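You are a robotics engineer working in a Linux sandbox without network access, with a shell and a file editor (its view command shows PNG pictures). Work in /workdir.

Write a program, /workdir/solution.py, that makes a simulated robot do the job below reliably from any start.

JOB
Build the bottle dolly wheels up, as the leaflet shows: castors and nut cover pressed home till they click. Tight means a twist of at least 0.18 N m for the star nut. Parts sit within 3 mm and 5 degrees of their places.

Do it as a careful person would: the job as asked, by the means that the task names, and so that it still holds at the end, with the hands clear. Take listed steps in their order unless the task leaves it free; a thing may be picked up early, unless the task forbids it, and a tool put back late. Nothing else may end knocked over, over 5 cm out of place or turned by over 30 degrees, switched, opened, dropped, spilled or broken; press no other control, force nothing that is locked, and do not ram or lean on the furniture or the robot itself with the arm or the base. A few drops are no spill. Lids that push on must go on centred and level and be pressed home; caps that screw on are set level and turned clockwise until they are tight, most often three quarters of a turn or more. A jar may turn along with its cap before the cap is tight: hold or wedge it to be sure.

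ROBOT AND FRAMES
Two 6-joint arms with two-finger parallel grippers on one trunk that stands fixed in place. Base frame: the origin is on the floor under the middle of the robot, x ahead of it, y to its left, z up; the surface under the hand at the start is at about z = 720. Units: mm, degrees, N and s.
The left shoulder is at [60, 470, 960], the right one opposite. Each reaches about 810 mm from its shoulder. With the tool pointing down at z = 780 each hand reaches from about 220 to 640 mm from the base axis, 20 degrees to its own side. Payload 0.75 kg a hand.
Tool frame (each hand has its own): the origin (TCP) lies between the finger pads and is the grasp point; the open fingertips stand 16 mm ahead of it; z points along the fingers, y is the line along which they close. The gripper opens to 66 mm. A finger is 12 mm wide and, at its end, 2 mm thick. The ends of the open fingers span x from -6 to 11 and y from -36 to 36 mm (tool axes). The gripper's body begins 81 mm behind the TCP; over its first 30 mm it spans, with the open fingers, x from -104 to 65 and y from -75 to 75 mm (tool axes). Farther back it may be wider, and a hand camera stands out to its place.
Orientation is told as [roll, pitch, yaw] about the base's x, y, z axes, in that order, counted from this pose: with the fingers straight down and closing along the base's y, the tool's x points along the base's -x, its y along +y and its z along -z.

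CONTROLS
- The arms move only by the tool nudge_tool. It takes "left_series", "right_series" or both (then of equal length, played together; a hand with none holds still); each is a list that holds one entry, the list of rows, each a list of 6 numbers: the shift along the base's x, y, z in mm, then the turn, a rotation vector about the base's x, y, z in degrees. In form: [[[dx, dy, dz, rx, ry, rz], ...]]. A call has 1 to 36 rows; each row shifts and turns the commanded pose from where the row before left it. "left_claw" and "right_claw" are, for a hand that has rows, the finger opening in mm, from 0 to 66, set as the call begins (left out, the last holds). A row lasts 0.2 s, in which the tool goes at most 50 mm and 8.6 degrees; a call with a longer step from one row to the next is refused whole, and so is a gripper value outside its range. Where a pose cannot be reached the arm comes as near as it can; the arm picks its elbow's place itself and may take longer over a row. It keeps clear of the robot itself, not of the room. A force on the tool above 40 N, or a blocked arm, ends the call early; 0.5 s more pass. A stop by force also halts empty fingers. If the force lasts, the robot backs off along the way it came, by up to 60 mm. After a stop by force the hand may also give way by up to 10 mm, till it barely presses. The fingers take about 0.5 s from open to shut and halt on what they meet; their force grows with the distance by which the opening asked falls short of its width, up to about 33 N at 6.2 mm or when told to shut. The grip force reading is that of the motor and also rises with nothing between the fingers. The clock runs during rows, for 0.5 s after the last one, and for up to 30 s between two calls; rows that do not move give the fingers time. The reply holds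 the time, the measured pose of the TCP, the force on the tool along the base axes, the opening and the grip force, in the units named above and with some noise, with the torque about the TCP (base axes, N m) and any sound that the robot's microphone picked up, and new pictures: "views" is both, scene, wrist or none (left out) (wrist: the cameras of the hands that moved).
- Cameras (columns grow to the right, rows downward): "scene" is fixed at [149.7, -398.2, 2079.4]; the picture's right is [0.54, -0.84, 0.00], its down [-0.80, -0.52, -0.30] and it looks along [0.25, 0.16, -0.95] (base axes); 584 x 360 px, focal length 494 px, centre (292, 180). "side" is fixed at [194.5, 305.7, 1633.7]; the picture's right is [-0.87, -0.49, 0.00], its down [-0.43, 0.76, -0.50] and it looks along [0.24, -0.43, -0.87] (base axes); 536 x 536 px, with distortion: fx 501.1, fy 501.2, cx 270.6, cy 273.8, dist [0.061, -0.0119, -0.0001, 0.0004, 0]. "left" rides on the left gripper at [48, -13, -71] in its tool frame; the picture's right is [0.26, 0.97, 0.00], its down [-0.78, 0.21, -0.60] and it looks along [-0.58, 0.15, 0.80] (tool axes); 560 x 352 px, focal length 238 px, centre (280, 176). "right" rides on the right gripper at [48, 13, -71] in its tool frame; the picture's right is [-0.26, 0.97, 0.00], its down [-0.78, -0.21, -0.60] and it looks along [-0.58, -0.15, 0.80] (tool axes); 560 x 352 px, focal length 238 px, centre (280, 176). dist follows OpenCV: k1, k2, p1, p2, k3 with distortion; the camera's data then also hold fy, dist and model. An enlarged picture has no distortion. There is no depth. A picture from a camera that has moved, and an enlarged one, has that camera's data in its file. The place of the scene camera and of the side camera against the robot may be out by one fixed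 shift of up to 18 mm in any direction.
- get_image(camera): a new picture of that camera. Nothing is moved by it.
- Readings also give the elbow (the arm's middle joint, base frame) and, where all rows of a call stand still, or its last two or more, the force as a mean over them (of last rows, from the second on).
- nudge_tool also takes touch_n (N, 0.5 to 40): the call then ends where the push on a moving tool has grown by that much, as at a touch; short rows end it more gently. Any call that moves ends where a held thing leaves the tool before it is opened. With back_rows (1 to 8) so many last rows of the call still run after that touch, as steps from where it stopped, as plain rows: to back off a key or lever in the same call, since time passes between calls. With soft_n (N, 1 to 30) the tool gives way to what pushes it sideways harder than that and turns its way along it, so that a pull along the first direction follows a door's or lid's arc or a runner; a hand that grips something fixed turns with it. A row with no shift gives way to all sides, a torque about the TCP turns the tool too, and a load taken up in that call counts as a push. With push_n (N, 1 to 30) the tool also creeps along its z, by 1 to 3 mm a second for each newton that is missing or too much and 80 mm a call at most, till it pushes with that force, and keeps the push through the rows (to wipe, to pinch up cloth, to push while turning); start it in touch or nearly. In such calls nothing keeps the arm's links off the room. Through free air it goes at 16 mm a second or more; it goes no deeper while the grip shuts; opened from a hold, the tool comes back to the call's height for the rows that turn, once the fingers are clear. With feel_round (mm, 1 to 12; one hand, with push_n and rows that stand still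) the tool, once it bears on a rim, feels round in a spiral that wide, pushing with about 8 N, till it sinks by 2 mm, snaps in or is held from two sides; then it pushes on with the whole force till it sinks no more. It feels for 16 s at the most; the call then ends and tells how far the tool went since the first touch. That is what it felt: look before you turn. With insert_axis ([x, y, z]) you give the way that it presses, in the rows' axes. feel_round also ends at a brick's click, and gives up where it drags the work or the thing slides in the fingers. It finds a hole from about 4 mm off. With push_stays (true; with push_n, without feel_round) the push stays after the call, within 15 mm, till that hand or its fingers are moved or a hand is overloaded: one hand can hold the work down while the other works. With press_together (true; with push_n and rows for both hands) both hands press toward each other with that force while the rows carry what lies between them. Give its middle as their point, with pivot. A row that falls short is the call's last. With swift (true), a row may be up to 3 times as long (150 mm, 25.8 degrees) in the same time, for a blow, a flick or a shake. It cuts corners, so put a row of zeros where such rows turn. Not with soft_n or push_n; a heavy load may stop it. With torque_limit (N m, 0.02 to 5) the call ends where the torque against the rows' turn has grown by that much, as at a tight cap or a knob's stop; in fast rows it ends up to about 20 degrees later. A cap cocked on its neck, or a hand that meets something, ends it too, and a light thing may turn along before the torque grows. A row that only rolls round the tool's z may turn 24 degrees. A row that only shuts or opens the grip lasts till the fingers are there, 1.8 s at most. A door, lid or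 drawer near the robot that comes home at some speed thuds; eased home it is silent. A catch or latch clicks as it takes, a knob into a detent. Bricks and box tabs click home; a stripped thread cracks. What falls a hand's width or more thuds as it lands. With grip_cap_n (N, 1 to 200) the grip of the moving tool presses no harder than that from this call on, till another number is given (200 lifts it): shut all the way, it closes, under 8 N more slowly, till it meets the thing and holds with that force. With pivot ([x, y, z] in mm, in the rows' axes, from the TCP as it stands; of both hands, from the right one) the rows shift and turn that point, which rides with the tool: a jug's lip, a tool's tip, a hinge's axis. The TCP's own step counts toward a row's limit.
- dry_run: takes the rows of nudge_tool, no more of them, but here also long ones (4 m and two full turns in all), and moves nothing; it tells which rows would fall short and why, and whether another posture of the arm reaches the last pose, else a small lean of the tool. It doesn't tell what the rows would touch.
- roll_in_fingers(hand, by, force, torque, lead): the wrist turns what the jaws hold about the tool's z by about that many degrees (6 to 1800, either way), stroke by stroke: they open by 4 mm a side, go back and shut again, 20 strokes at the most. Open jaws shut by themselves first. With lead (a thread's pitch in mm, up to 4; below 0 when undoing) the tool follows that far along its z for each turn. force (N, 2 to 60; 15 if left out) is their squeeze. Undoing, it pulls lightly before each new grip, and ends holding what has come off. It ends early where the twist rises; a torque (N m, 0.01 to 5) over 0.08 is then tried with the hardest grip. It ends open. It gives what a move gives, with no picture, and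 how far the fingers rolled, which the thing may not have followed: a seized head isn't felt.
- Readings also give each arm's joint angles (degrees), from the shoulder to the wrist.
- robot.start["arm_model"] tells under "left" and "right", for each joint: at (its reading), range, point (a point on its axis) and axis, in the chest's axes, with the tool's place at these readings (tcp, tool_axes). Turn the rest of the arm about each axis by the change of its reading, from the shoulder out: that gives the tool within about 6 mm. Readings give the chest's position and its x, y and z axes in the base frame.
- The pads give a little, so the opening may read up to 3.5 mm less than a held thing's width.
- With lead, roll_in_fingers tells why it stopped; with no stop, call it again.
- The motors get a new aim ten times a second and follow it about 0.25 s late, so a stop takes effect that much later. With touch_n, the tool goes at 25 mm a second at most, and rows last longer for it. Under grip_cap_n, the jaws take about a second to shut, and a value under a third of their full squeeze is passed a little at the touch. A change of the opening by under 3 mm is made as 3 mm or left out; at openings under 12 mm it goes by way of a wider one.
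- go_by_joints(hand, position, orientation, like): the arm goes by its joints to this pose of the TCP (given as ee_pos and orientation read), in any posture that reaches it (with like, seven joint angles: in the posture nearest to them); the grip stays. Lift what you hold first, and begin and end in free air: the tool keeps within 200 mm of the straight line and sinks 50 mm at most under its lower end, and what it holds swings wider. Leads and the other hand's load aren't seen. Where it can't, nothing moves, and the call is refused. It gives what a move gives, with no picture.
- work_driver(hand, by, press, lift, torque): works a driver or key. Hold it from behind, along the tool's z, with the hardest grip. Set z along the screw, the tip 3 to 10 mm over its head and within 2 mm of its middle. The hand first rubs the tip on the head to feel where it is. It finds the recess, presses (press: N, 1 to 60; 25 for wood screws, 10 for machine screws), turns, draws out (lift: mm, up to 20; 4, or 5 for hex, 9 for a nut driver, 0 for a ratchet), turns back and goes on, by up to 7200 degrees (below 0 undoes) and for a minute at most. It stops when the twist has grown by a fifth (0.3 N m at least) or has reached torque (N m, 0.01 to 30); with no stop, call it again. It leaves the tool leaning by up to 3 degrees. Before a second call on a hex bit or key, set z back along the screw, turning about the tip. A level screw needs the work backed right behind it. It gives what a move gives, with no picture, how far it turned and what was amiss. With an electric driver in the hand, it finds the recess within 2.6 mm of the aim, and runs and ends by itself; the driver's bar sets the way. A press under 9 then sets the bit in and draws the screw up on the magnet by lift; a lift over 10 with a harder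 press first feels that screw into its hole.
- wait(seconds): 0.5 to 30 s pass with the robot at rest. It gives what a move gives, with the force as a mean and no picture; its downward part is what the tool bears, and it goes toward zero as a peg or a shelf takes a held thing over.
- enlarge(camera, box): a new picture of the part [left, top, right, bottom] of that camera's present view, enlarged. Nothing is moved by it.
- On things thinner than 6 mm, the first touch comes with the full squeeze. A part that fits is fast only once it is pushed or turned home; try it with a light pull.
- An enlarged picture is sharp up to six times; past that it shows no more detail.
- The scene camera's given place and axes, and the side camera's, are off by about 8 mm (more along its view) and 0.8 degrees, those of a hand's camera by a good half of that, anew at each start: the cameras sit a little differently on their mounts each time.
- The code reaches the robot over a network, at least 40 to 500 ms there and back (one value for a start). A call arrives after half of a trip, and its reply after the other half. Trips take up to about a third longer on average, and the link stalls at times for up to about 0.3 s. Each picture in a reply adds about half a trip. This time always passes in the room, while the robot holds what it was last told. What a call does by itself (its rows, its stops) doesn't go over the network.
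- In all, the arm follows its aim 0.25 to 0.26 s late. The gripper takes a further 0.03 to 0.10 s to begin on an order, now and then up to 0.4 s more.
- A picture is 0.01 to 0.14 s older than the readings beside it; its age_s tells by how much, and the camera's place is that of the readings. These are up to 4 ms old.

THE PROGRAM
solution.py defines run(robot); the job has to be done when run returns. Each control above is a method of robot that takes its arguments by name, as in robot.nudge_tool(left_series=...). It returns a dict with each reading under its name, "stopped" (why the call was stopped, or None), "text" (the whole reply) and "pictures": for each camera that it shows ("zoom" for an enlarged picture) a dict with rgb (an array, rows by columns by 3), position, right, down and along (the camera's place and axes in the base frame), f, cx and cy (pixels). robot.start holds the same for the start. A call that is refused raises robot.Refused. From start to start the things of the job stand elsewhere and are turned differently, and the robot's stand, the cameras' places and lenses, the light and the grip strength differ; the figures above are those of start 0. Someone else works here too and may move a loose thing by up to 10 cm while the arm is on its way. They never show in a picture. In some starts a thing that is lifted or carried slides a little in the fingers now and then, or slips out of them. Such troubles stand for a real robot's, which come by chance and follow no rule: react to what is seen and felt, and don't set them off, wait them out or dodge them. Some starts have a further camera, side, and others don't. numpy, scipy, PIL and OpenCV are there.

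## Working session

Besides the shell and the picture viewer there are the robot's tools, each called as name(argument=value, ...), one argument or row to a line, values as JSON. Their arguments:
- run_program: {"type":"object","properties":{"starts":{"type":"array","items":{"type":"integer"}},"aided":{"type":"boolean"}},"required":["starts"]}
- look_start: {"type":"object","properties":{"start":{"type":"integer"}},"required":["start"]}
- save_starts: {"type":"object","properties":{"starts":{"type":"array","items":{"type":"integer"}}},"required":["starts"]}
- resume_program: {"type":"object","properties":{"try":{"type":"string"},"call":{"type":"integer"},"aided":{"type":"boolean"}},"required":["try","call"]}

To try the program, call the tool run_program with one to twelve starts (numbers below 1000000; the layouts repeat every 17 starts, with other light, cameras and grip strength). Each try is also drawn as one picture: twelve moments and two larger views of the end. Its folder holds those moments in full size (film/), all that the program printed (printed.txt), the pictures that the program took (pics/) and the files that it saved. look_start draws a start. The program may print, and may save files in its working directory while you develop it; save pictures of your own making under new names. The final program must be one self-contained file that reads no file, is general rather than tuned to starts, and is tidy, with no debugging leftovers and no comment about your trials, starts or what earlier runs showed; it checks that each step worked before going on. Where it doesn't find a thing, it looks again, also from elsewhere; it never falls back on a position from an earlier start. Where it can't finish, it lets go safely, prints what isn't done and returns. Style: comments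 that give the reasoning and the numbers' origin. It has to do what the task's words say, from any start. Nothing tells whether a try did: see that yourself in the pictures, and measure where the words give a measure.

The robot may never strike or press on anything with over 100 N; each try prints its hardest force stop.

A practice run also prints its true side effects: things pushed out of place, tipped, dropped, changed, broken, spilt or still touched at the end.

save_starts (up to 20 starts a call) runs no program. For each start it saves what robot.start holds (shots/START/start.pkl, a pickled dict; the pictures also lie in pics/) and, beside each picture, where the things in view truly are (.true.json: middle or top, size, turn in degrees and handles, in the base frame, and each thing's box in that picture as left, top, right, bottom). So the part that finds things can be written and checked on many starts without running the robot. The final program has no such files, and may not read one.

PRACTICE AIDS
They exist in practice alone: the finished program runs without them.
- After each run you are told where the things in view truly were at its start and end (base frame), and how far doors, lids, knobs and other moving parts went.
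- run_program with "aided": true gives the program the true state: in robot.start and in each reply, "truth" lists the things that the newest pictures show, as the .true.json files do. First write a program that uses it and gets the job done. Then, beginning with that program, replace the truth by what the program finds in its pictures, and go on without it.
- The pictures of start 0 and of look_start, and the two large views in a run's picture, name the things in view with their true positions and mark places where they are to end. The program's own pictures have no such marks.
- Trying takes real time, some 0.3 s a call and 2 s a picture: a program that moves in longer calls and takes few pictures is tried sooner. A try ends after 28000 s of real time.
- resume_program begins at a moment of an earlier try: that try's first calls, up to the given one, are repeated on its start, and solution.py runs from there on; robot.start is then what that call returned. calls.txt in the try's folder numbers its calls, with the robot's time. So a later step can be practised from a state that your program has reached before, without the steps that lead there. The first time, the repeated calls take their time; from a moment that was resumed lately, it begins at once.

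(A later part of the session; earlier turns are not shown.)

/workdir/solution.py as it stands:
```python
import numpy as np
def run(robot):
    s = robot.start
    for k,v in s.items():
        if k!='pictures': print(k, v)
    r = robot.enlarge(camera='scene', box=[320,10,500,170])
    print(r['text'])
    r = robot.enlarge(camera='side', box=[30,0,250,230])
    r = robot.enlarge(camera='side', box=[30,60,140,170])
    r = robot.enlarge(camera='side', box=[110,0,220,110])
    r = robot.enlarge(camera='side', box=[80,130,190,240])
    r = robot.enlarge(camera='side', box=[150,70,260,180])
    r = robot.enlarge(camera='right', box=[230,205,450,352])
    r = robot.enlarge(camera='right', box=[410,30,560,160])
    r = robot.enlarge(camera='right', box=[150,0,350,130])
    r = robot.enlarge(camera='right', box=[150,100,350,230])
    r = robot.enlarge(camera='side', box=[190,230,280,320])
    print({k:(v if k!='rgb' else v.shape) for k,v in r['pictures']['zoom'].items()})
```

View /workdir/view/scenes0.png

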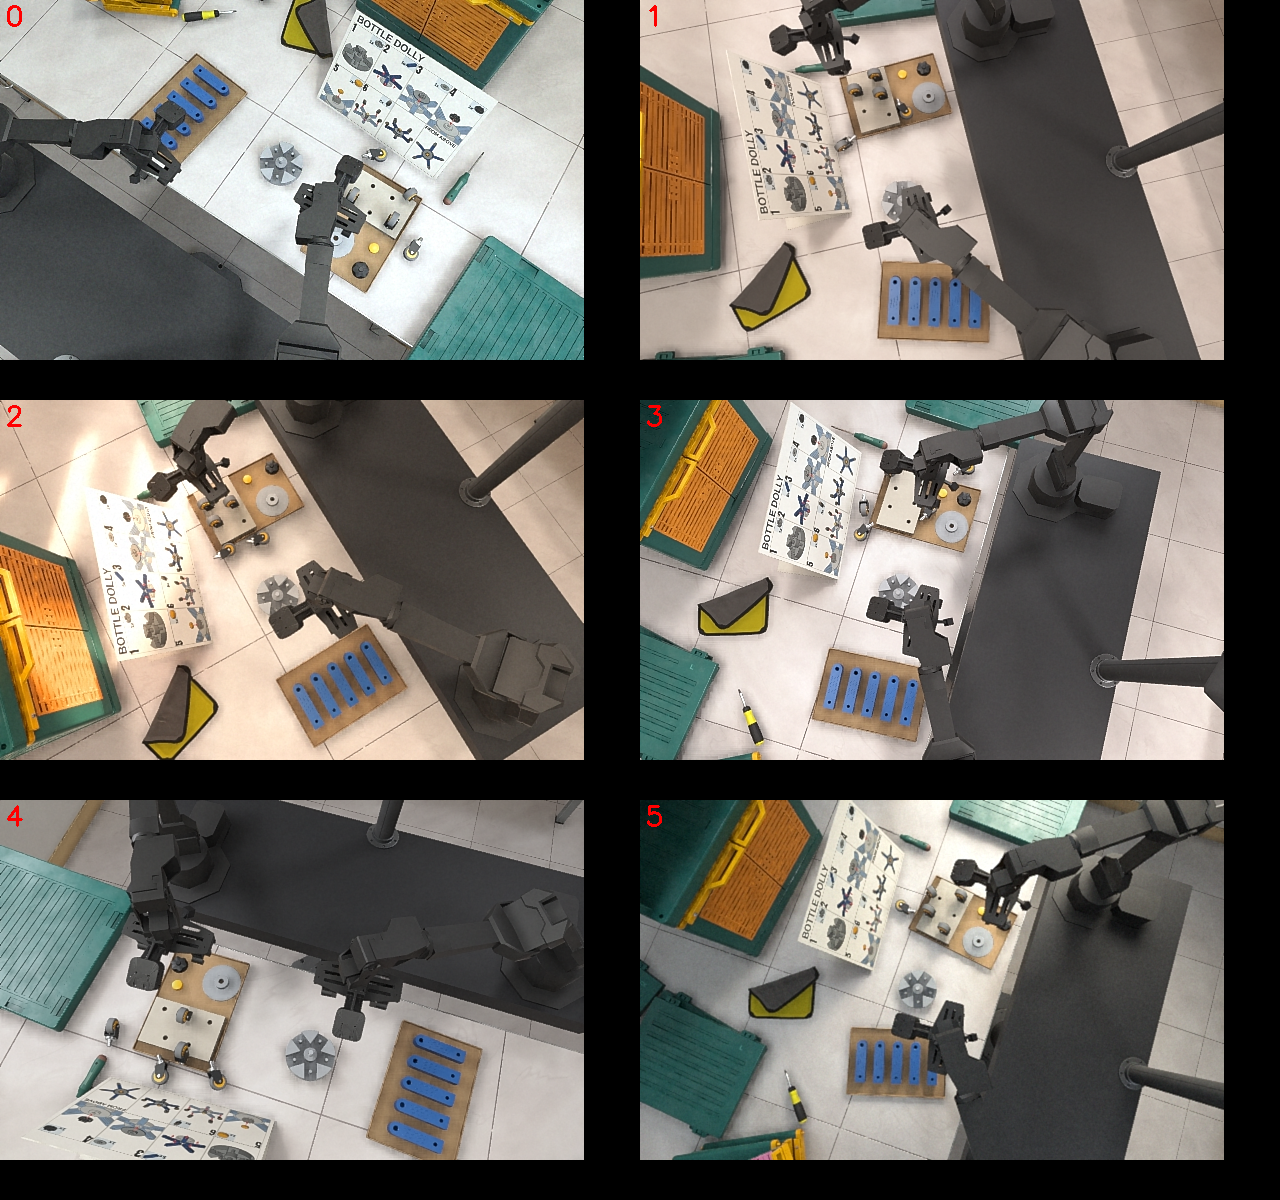

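View /workdir/view/scenes1.png

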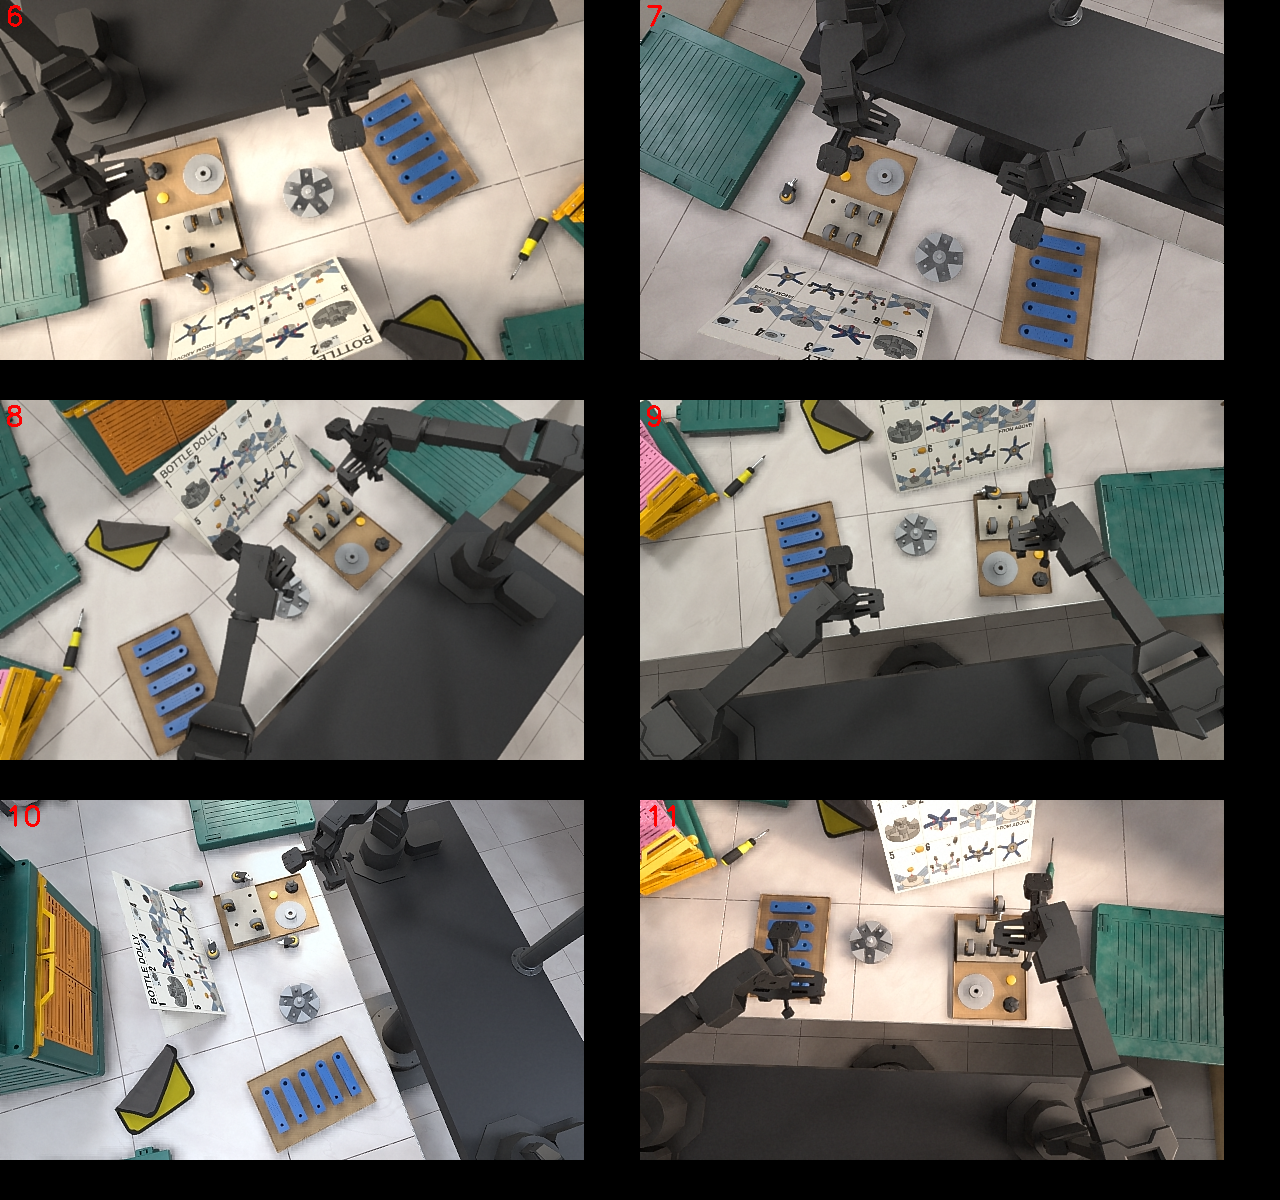

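View /workdir/view/scenes2.png

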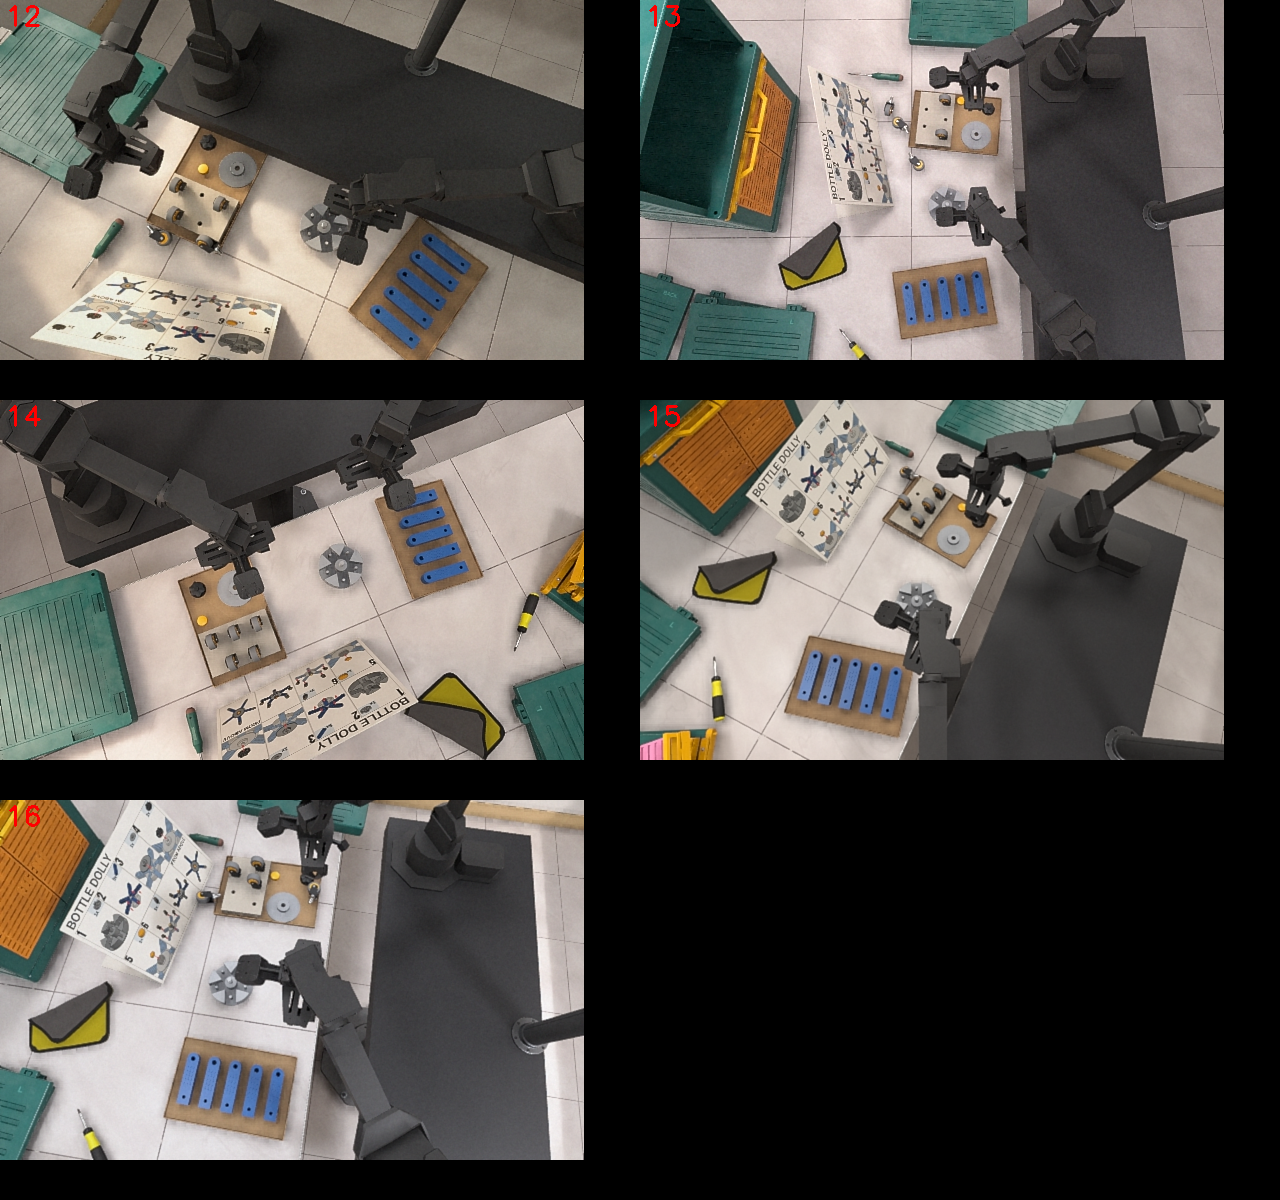

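save_starts(
  starts=[17,18,19,20,21,22,23,24,25,26,27,28,29,30,31,32,33,34,35,36],
)

```text
shots/17: start.pkl, pics/000_scene.true.json, pics/000_right.true.json, pics/000_left.true.json, pics/000_side.true.json
shots/18: start.pkl, pics/000_scene.true.json, pics/000_right.true.json, pics/000_left.true.json, pics/000_side.true.json
shots/19: start.pkl, pics/000_scene.true.json, pics/000_right.true.json, pics/000_left.true.json, pics/000_side.true.json
shots/20: start.pkl, pics/000_scene.true.json, pics/000_right.true.json, pics/000_left.true.json, pics/000_side.true.json
shots/21: start.pkl, pics/000_scene.true.json, pics/000_right.true.json, pics/000_left.true.json, pics/000_side.true.json
shots/22: start.pkl, pics/000_scene.true.json, pics/000_right.true.json, pics/000_left.true.json, pics/000_side.true.json
shots/23: start.pkl, pics/000_scene.true.json, pics/000_right.true.json, pics/000_left.true.json, pics/000_side.true.json
shots/24: start.pkl, pics/000_scene.true.json, pics/000_right.true.json, pics/000_left.true.json, pics/000_side.true.json
shots/25: start.pkl, pics/000_scene.true.json, pics/000_right.true.json, pics/000_left.true.json, pics/000_side.true.json
shots/26: start.pkl, pics/000_scene.true.json, pics/000_right.true.json, pics/000_left.true.json, pics/000_side.true.json
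shots/27: start.pkl, pics/000_scene.true.json, pics/000_right.true.json, pics/000_left.true.json, pics/000_side.true.json
shots/28: start.pkl, pics/000_scene.true.json, pics/000_right.true.json, pics/000_left.true.json, pics/000_side.true.json
shots/29: start.pkl, pics/000_scene.true.json, pics/000_right.true.json, pics/000_left.true.json, pics/000_side.true.json
shots/30: start.pkl, pics/000_scene.true.json, pics/000_right.true.json, pics/000_left.true.json, pics/000_side.true.json
shots/31: start.pkl, pics/000_scene.true.json, pics/000_right.true.json, pics/000_left.true.json, pics/000_side.true.json
shots/32: start.pkl, pics/000_scene.true.json, pics/000_right.true.json, pics/000_left.true.json, pics/000_side.true.json
shots/33: start.pkl, pics/000_scene.true.json, pics/000_right.true.json, pics/000_left.true.json, pics/000_side.true.json
shots/34: start.pkl, pics/000_scene.true.json, pics/000_right.true.json, pics/000_left.true.json, pics/000_side.true.json
shots/35: start.pkl, pics/000_scene.true.json, pics/000_right.true.json, pics/000_left.true.json, pics/000_side.true.json
shots/36: start.pkl, pics/000_scene.true.json, pics/000_right.true.json, pics/000_left.true.json, pics/000_side.true.json
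```

```bash
cd /workdir; cat > /tmp/l.py <<'EOF'
import pickle, json, glob,sys
for s in range(17,37):
    st = pickle.load(open(f'shots/{s}/start.pkl','rb'))
    print('START',s, s%17,list(st['pictures']), st['left_ee_pos'], st['right_ee_pos'], st['pictures']['scene']['position'], st['pictures']['right']['f'])
    seen={}
    for f in glob.glob(f'shots/{s}/pics/*.true.json'):
        for t in json.load(open(f))['things']:
            if 'size' in t: seen[(t['name'],tuple(t['centre']))]=t
    print('    ',[(t['name'][-3:],[int(c) for c in t['centre']],int(t['yaw']),t['tilt']) for k,t in sorted(seen.items()) if t['name'] in('castor','dolly hub')])
EOF
python3 /tmp/l.py; python3 -c "
import cv2,scipy,numpy; print(cv2.__version__,scipy.__version__,numpy.__version__)"; pip list 2>/dev/null; which gcc g++ cc
```

```text
START 17 0 ['scene', 'right', 'left', 'side'] [346.4, 67.0, 969.2] [332.9, -313.4, 1001.1] [ 297.   -97.5 1782.4] 238.2
     [('tor', [530, -545, 734], -107, 90), ('tor', [543, -457, 755], 0, 0), ('tor', [543, -333, 755], 0, 0), ('tor', [640, -463, 755], 155, 4), ('tor', [693, -314, 734], -131, 90), ('hub', [528, -112, 745], -108, 0)]
START 18 1 ['scene', 'right', 'left', 'side'] [353.0, 6.3, 1001.6] [331.3, -305.3, 1016.8] [-163.2   -5.9 2060.3] 238.2
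     [('tor', [343, -324, 738], -170, 90), ('tor', [392, -369, 755], 4, 0), ('tor', [395, -431, 755], 4, 0), ('tor', [463, -396, 755], 4, 0), ('tor', [524, -253, 736], 48, 100), ('hub', [400, -39, 745], 170, 0)]
START 19 2 ['scene', 'right', 'left', 'side'] [350.8, 33.6, 1024.8] [331.8, -254.5, 1029.8] [ 515.1 -177.8 1735.9] 238.2
     [('tor', [388, -214, 734], -117, 90), ('tor', [393, -345, 755], 0, 0), ('tor', [463, -376, 755], 0, 0), ('tor', [463, -314, 755], 0, 0), ('tor', [495, -225, 737], -102, 93), ('hub', [412, -33, 745], 179, 0)]
START 20 3 ['scene', 'right', 'left', 'side'] [345.9, 72.3, 1025.3] [347.4, -293.7, 1008.4] [ 463.1  158.1 2114.4] 238.2
     [('tor', [328, -495, 734], 141, 90), ('tor', [394, -324, 738], -34, 90), ('tor', [541, -418, 755], 154, 7), ('tor', [563, -226, 736], 137, 94), ('tor', [593, -304, 735], 114, 95), ('hub', [405, -58, 745], 77, 0)]
START 21 4 ['scene', 'right', 'left', 'side'] [348.8, 48.5, 959.5] [351.1, -293.3, 958.7] [ 297.5   75.6 1833.1] 238.2
     [('tor', [426, -347, 755], 1, 0), ('tor', [525, -315, 753], -180, 13), ('tor', [528, -513, 735], -163, 95), ('tor', [538, -228, 742], 120, 96), ('tor', [563, -360, 736], -52, 94), ('hub', [422, -16, 745], -73, 0)]
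START 22 5 ['scene', 'right', 'left', 'side'] [286.4, 38.6, 1046.5] [384.0, -299.7, 1034.1] [ 439.5   45.7 1796.8] 238.2
     [('tor', [421, -369, 755], -8, 0), ('tor', [439, -246, 755], -8, 0), ('tor', [504, -286, 755], -8, 0), ('tor', [523, -351, 755], 144, 6), ('tor', [584, -280, 734], -85, 90), ('hub', [462, -37, 745], 20, 0)]
START 23 6 ['scene', 'right', 'left', 'side'] [288.2, -4.3, 1000.1] [316.2, -312.6, 1031.2] [ 650.6  -29.3 1717. ] 238.2
     [('tor', [385, -352, 755], 0, 0), ('tor', [385, -290, 755], 0, 0), ('tor', [455, -383, 755], 0, 0), ('tor', [519, -270, 741], 50, 75), ('tor', [521, -376, 738], -36, 86), ('hub', [393, -65, 745], 80, 0)]
START 24 7 ['scene', 'right', 'left', 'side'] [349.6, 47.1, 983.1] [397.0, -362.9, 995.1] [ 446.9  -12.4 1796.2] 238.2
     [('tor', [478, -263, 755], 3, 0), ('tor', [481, -325, 755], 3, 0), ('tor', [491, -511, 734], 79, 90), ('tor', [550, -291, 755], 3, 0), ('tor', [553, -353, 755], 3, 0), ('hub', [511, -76, 745], -126, 0)]
START 25 8 ['scene', 'right', 'left', 'side'] [285.0, 49.5, 1063.4] [433.8, -329.6, 1018.4] [ 165.4   -8.6 1791.9] 238.2
     [('tor', [444, -414, 755], -1, 0), ('tor', [445, -352, 755], -1, 0), ('tor', [445, -290, 755], -1, 0), ('tor', [514, -384, 755], -1, 0), ('tor', [544, -273, 755], -176, 6), ('hub', [383, -90, 745], 98, 0)]
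START 26 9 ['scene', 'right', 'left', 'side'] [344.4, 78.0, 1028.8] [351.5, -226.2, 1058.5] [ 659.2  -81.3 1759.9] 238.2
     [('tor', [534, -430, 755], -5, 0), ('tor', [539, -369, 755], -5, 0), ('tor', [544, -307, 755], -5, 0), ('tor', [606, -406, 755], -5, 0), ('tor', [660, -312, 747], 178, 91), ('hub', [562, -89, 745], -49, 0)]
START 27 10 ['scene', 'right', 'left', 'side'] [287.6, -12.9, 933.7] [366.9, -415.3, 1019.2] [ 139.4 -149.7 1770.4] 238.2
     [('tor', [424, -309, 734], -113, 90), ('tor', [489, -587, 734], 52, 90), ('tor', [493, -383, 755], 0, 0), ('tor', [563, -476, 755], 0, 0), ('tor', [654, -367, 734], 13, 90), ('hub', [444, -104, 745], 32, 0)]
START 28 11 ['scene', 'right', 'left', 'side'] [341.2, 89.4, 999.4] [436.2, -287.0, 972.3] [ 539.1  125.3 1791.6] 238.2
     [('tor', [509, -278, 755], 0, 0), ('tor', [510, -402, 755], 0, 0), ('tor', [510, -340, 755], 0, 0), ('tor', [579, -308, 755], 0, 0), ('tor', [638, -365, 739], 18, 72), ('hub', [529, 5, 745], -128, 0)]
START 29 12 ['scene', 'right', 'left', 'side'] [352.1, 20.2, 994.5] [327.9, -309.4, 1038.6] [  -3.1  -59.5 1759.2] 238.2
     [('tor', [343, -457, 755], 0, 0), ('tor', [343, -333, 755], 0, 0), ('tor', [413, -426, 755], 0, 0), ('tor', [451, -307, 745], -50, 64), ('tor', [477, -456, 737], 157, 95), ('hub', [290, -71, 745], -131, 0)]
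START 30 13 ['scene', 'right', 'left', 'side'] [350.0, 44.8, 1024.2] [422.8, -280.1, 1008.1] [ 294.7  139.2 1794.8] 238.2
     [('tor', [428, -409, 755], -6, 0), ('tor', [441, -286, 755], -6, 0), ('tor', [541, -206, 734], -155, 90), ('tor', [579, -327, 734], 33, 90), ('tor', [625, -407, 735], 80, 95), ('hub', [432, -49, 745], 16, 0)]
START 31 14 ['scene', 'right', 'left', 'side'] [325.4, 137.8, 1025.2] [361.1, -210.5, 1017.0] [ 572.5  206.  1745.8] 238.2
     [('tor', [490, -340, 755], -1, 0), ('tor', [491, -278, 755], -1, 0), ('tor', [492, -216, 755], -1, 0), ('tor', [561, -310, 755], -1, 0), ('tor', [562, -248, 755], -1, 0), ('hub', [434, 57, 745], 112, 0)]
START 32 15 ['scene', 'right', 'left', 'side'] [285.7, -34.8, 958.6] [348.8, -376.3, 1035.5] [ 172.7   15.2 1752.1] 238.2
     [('tor', [474, -490, 755], -8, 0), ('tor', [482, -428, 755], -8, 0), ('tor', [490, -367, 755], -8, 0), ('tor', [556, -407, 755], -8, 0), ('tor', [599, -528, 742], -85, 106), ('hub', [389, -139, 745], -81, 0)]
START 33 16 ['scene', 'right', 'left', 'side'] [348.8, 50.7, 982.4] [249.7, -777.9, 981.9] [ 143.3   -9.7 2200.9] 238.2
     [('tor', [368, -361, 739], -20, 88), ('tor', [542, -424, 755], 0, 0), ('tor', [542, -362, 755], 0, 0), ('tor', [612, -393, 755], 0, 0), ('tor', [674, -306, 740], -59, 83), ('hub', [559, -48, 745], 154, 0)]
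START 34 0 ['scene', 'right', 'left', 'side'] [352.3, 7.5, 983.4] [353.0, -296.2, 996.2] [ 292.1 -254.4 1774.2] 238.2
     [('tor', [530, -545, 734], -107, 90), ('tor', [543, -457, 755], 0, 0), ('tor', [543, -333, 755], 0, 0), ('tor', [640, -463, 755], 155, 4), ('tor', [693, -314, 734], -131, 90), ('hub', [528, -112, 745], -108, 0)]
START 35 1 ['scene', 'right', 'left', 'side'] [351.5, 32.2, 1013.3] [444.2, -376.3, 986.1] [  26.4  -62.7 1756.9] 238.2
     [('tor', [343, -324, 738], -170, 90), ('tor', [392, -369, 755], 4, 0), ('tor', [396, -431, 755], 4, 0), ('tor', [464, -395, 755], 4, 0), ('tor', [524, -253, 736], 48, 100), ('hub', [400, -39, 745], 170, 0)]
START 36 2 ['scene', 'right', 'left', 'side'] [286.8, 31.1, 1063.4] [389.9, -367.0, 1021.7] [ 217.1   77.2 1750.6] 238.2
     [('tor', [388, -214, 734], -117, 90), ('tor', [393, -345, 755], 0, 0), ('tor', [463, -376, 755], 0, 0), ('tor', [463, -314, 755], 0, 0), ('tor', [495, -225, 737], -102, 93), ('hub', [412, -33, 745], 179, 0)]
4.12.0 1.16.1 2.3.5which: no gcc in (/usr/local/sbin:/usr/local/bin:/usr/sbin:/usr/bin:/sbin:/bin)
which: no g++ in (/usr/local/sbin:/usr/local/bin:/usr/sbin:/usr/bin:/sbin:/bin)
which: no cc in (/usr/local/sbin:/usr/local/bin:/usr/sbin:/usr/bin:/sbin:/bin)
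```

```bash
mkdir -p /workdir/dev; cd /workdir; cat > dev/base0.py <<'EOF'
import numpy as np, pickle, time, os
from scipy.spatial.transform import Rotation as Rot
R0=np.diag([-1.,1,-1])
def rv(v): return Rot.from_rotvec(np.asarray(v,float),degrees=True).as_matrix()
def ori(rpy): return Rot.from_euler('xyz',rpy,degrees=True).as_matrix()@R0
def logr(R): return Rot.from_matrix(R).as_rotvec(degrees=True)
LOG=[]
class Arm:
    def __init__(s,robot,side):
        s.r=robot; s.side=side; s.last=robot.start
        s.cp=np.array(robot.start[side+'_ee_pos']); s.cR=ori(robot.start[side+'_orientation'])
    def read(s): return np.array(s.last[s.side+'_ee_pos']),ori(s.last[s.side+'_orientation'])
    def rows(s,rows,claw=None,**kw):
        a={s.side+'_series':[[list(map(float,r)) for r in rows]]}
        if claw is not None: a[s.side+'_claw']=claw
        s.last=r=s.r.nudge_tool(**a,**kw)
        for row in rows:
            s.cp=s.cp+np.array(row[:3]); s.cR=rv(row[3:])@s.cR
        p,R=s.read()
        print('t%.1f'%r['t'],s.side,'cmd',s.cp.round(1),'err',(p-s.cp).round(1),logr(R@s.cR.T).round(1),'F',r[s.side+'_wrist_force'],r[s.side+'_moment'],'w',r[s.side+'_grip_width'],r[s.side+'_gripper_force'],'q',r[s.side+'_joint angles'],r['stopped'] or '')
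        return r
    def go(s,p,R=None,claw=None,step=35,still=0,**kw):
        R=s.cR if R is None else R
        d=np.array(p)-s.cp; w=logr(R@s.cR.T)
        n=int(max(1,np.ceil(np.linalg.norm(d)/step),np.ceil(np.linalg.norm(w)/8)))
        return s.rows([list(d/n)+list(w/n)]*n+[[0]*6]*still,claw,**kw)
def keep(tag,r):
    LOG.append((tag,{k:v for k,v in r.items()}))
    pickle.dump(LOG,open('log.pkl','wb'))
EOF
cat dev/base0.py - > solution.py <<'EOF'
def run(robot):
    print(os.getcwd(), os.cpu_count())
    R=Arm(robot,'right'); L=Arm(robot,'left')
    for i in range(3): r=R.rows([[0]*6])
    print(r['text'])
    r=R.rows([[0,0,5,0,0,0]]); r=R.rows([[0,0,-5,0,0,0]])
    for d in (1,1,1,1,1,-1,-1,-1,-1,-1): R.rows([[d,0,0,0,0,0]])
    for d in (1,1,1,1,1,-1,-1,-1,-1,-1): R.rows([[0,d,0,0,0,0]])
    for d in (1,1,1,1,1,-1,-1,-1,-1,-1): R.rows([[0,0,d,0,0,0]])
    L.go([350,300,1000],ori([0,0,0]))
    L.go([430,320,860],ori([0,0,0]))
    t=time.time(); r=robot.get_image(camera='left'); print('pic',time.time()-t); keep('L',r); print(r['text'])
    r=robot.enlarge(camera='left',box=[180,20,380,146]); keep('Lz',r);print(r['text'])
    L.go([430,320,800],ori([0,0,-95]))
    keep('L',robot.get_image(camera='left'))
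    L.go([430,420,800],ori([0,-20,-95]))
    keep('L',robot.get_image(camera='left'))
    L.go([430,400,1000],ori([0,0,0]))
    R.go([380,-10,950],ori([0,0,45]))
    R.go([400,20,850],ori([0,0,45]))
    keep('R',robot.get_image(camera='right'))
    R.go([400,20,810],ori([0,0,45]))
    keep('R',robot.get_image(camera='right'))
    R.go([400,20,900],ori([0,0,45]))
    R.go([380,-280,900],ori([0,0,0]))
    R.go([360,-280,820],ori([0,0,0]))
    keep('R',robot.get_image(camera='right'))
    R.go([490,-280,850],ori([0,0,0]))
    keep('R',robot.get_image(camera='right'))
    R.rows([[0]*6]*3,claw=30)
    keep('R',robot.get_image(camera='right'))
    R.rows([[0]*6]*3,claw=0)
    keep('R',robot.get_image(camera='right'))
    print(robot.dry_run(right_series=[[[200,100,-50,0,0,0]]])['text'])
EOF
```

```text
(no output)
```

run_program(
  starts=[14],
  aided=true,
)

```text
start 14: the program ran to its end; ended at 54 s after 60 calls; force stops 0; side effects: none; picture: runs/004_start14/film.png
truly, at the start (base frame, mm): dolly hub middle [434.0, 57.0, 745.0], turned 112.0 degrees; dolly arm middle [340.0, 331.0, 736.0], turned -95.0 degrees; dolly arm middle [395.0, 326.0, 736.0], turned -95.0 degrees; dolly arm middle [451.0, 321.0, 736.0], turned -95.0 degrees; dolly arm middle [507.0, 316.0, 736.0], turned -95.0 degrees; dolly arm middle [563.0, 311.0, 736.0], turned -95.0 degrees; clamp plate middle [379.0, -236.0, 731.0], turned -91.0 degrees; star nut middle [343.0, -336.0, 734.0], turned -91.0 degrees; nut cover middle [430.0, -352.0, 729.0], turned 141.0 degrees; castor middle [492.0, -216.0, 755.0], turned -1.0 degrees; castor middle [491.0, -278.0, 755.0], turned -1.0 degrees; castor middle [490.0, -340.0, 755.0], turned -1.0 degrees; castor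 middle [562.0, -248.0, 755.0], turned -1.0 degrees; castor middle [561.0, -310.0, 755.0], turned -1.0 degrees; first castor wheel middle [500.0, -216.0, 778.0], turned to 0.0 degrees (shut 0.0, open 360.0); second castor wheel middle [499.0, -278.0, 778.0], turned to 0.0 degrees (shut 0.0, open 360.0)
truly, at the end (base frame, mm): dolly hub middle [473.0, 109.0, 745.0], turned 112.0 degrees; dolly arm middle [340.0, 331.0, 736.0], turned -95.0 degrees; dolly arm middle [395.0, 326.0, 736.0], turned -95.0 degrees; dolly arm middle [451.0, 321.0, 736.0], turned -95.0 degrees; dolly arm middle [507.0, 316.0, 736.0], turned -95.0 degrees; dolly arm middle [563.0, 311.0, 736.0], turned -95.0 degrees; clamp plate middle [379.0, -236.0, 731.0], turned -91.0 degrees; star nut middle [343.0, -336.0, 734.0], turned -91.0 degrees; nut cover middle [430.0, -352.0, 729.0], turned 141.0 degrees; castor middle [492.0, -216.0, 755.0], turned -1.0 degrees; castor middle [491.0, -278.0, 755.0], turned -1.0 degrees; castor middle [490.0, -340.0, 755.0], turned -1.0 degrees; castor middle [562.0, -248.0, 755.0], turned -1.0 degrees; castor middle [561.0, -310.0, 755.0], turned -1.0 degrees; second castor wheel middle [499.0, -278.0, 778.0], turned to 0.0 degrees (shut 0.0, open 360.0); third castor wheel middle [498.0, -340.0, 778.0], turned to 0.0 degrees (shut 0.0, open 360.0)
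truly, parts that move: first castor wheel turns from 0 (shut) to 360 (open) degrees: 0 at the start, 0 to 0 on the way, 0 at the end; second castor wheel turns from 0 (shut) to 360 (open) degrees: 0 at the start, 0 to 0 on the way, 0 at the end; third castor wheel turns from 0 (shut) to 360 (open) degrees: 0 at the start, 0 to 0 on the way, 0 at the end
 [0.1, 0.03, 0.05] w 66.0 0.1 q [30.4, -2.7, 0.0, 104.6, 0.4, 78.4, 30.3] 
t31.1 left cmd [430. 320. 860.] err [-7.  -0.6  2.8] [-0.4  0.6 -0.1] F [-4.8, 1.2, 0.1] [0.04, 0.04, 0.03] w 66.0 0.1 q [22.2, 17.0, 0.0, 106.7, 0.7, 56.7, 21.8] 
pic 0.42165255546569824
taken
2.79 times; it has an f, cx and cy of its own
t34.3 left cmd [430. 320. 800.] err [ 0.1 -0.8  7.2] [-0.7  1.6  0.6] F [-0.2, -0.2, 3.2] [0.01, 0.05, 0.0] w 66.0 0.1 q [21.6, 24.9, 0.0, 106.9, 1.5, 49.4, -73.9] 
t35.6 left cmd [430. 420. 800.] err [0.4 0.2 5.5] [-0.3  1.5 -0.3] F [1.1, 0.8, 1.4] [0.02, -0.04, 0.02] w 66.0 0.0 q [-2.9, 23.8, 0.0, 112.7, 26.1, 51.0, -115.8] 
t39.0 left cmd [ 430.  400. 1000.] err [-1.1  1.6 -3.4] [-1.1  1.  -0.1] F [-1.7, 0.8, -1.8] [-0.04, 0.0, -0.02] w 66.0 0.0 q [9.8, 4.6, 0.0, 96.5, 1.3, 79.7, 9.4] 
t40.8 right cmd [380. -10. 950.] err [-0.1 -1.3 -4.1] [-0.2  0.9 -0.5] F [-6.2, -9.1, -0.9] [0.01, -0.01, -0.06] w 66.0 0.0 q [54.9, 48.2, 0.0, 36.1, 0.6, 96.4, 10.4] 
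t42.4 right cmd [400.  20. 850.] err [-0.5 -4.  -3.6] [-0.4  0.9 -0.4] F [-6.0, -8.2, -1.0] [-0.02, 0.05, 0.02] w 66.0 0.0 q [54.9, 64.1, 0.0, 24.2, 0.6, 92.5, 10.2] 
t43.5 right cmd [400.  20. 810.] err [ 0.6 -2.   2.1] [ 0.6  0.3 -0.3] F [1.7, 1.0, 1.9] [-0.04, -0.02, -0.05] w 66.0 0.0 q [54.9, 63.8, 0.0, 31.5, 0.6, 84.5, 10.1] 
t44.8 right cmd [400.  20. 900.] err [ -0.2  -2.7 -27.5] [ 0.1  0.6 -0.1] F [1.8, 2.5, -0.1] [0.0, -0.07, -0.02] w 66.0 0.1 q [54.9, 66.0, 0.0, 15.5, 0.6, 98.8, 10.1] 
t47.4 right cmd [ 380. -280.  900.] err [ -1.5  -0.2 -23.2] [-0.   0.3  0.4] F [4.2, 2.9, -1.3] [0.03, 0.05, 0.0] w 66.0 0.0 q [30.7, 12.0, 0.0, 111.2, 0.2, 57.1, 30.1] 
t48.5 right cmd [ 360. -280.  820.] err [ -0.1  -3.1 -13.3] [ 0.5 -0.7 -0.2] F [0.8, 1.0, 1.4] [-0.01, 0.02, 0.04] w 66.0 0.1 q [31.9, 17.7, 0.0, 119.8, 0.2, 41.7, 31.9] 
t50.1 right cmd [ 490. -280.  850.] err [ -8.5  -2.4 -22.4] [ 0.2  0.3 -0. ] F [-5.5, -2.2, 0.9] [-0.03, 0.0, -0.03] w 66.0 0.0 q [23.8, 31.4, 0.0, 90.4, 0.4, 58.5, 23.6] 
t51.8 right cmd [ 490. -280.  850.] err [ -7.7  -2.1 -22.5] [0.2 0.3 0.1] F [-4.3, -1.1, 0.5] [-0.04, 0.01, -0.04] w 30.1 0.0 q [23.8, 31.5, 0.0, 90.1, 0.4, 58.6, 23.5] 
t53.3 right cmd [ 490. -280.  850.] err [ -7.4  -2.  -22.4] [0.2 0.3 0.1] F [-4.1, -0.8, 0.6] [0.01, 0.05, -0.05] w 0.0 25.7 q [23.8, 31.5, 0.0, 90.0, 0.4, 58.6, 23.5] 
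right hand would fall short: row 1 (row 1: joint 2 at its end (1 is at the shoulder); short by 89.0 mm and 0.0 degrees; no clear posture reaches the last pose from here)
```

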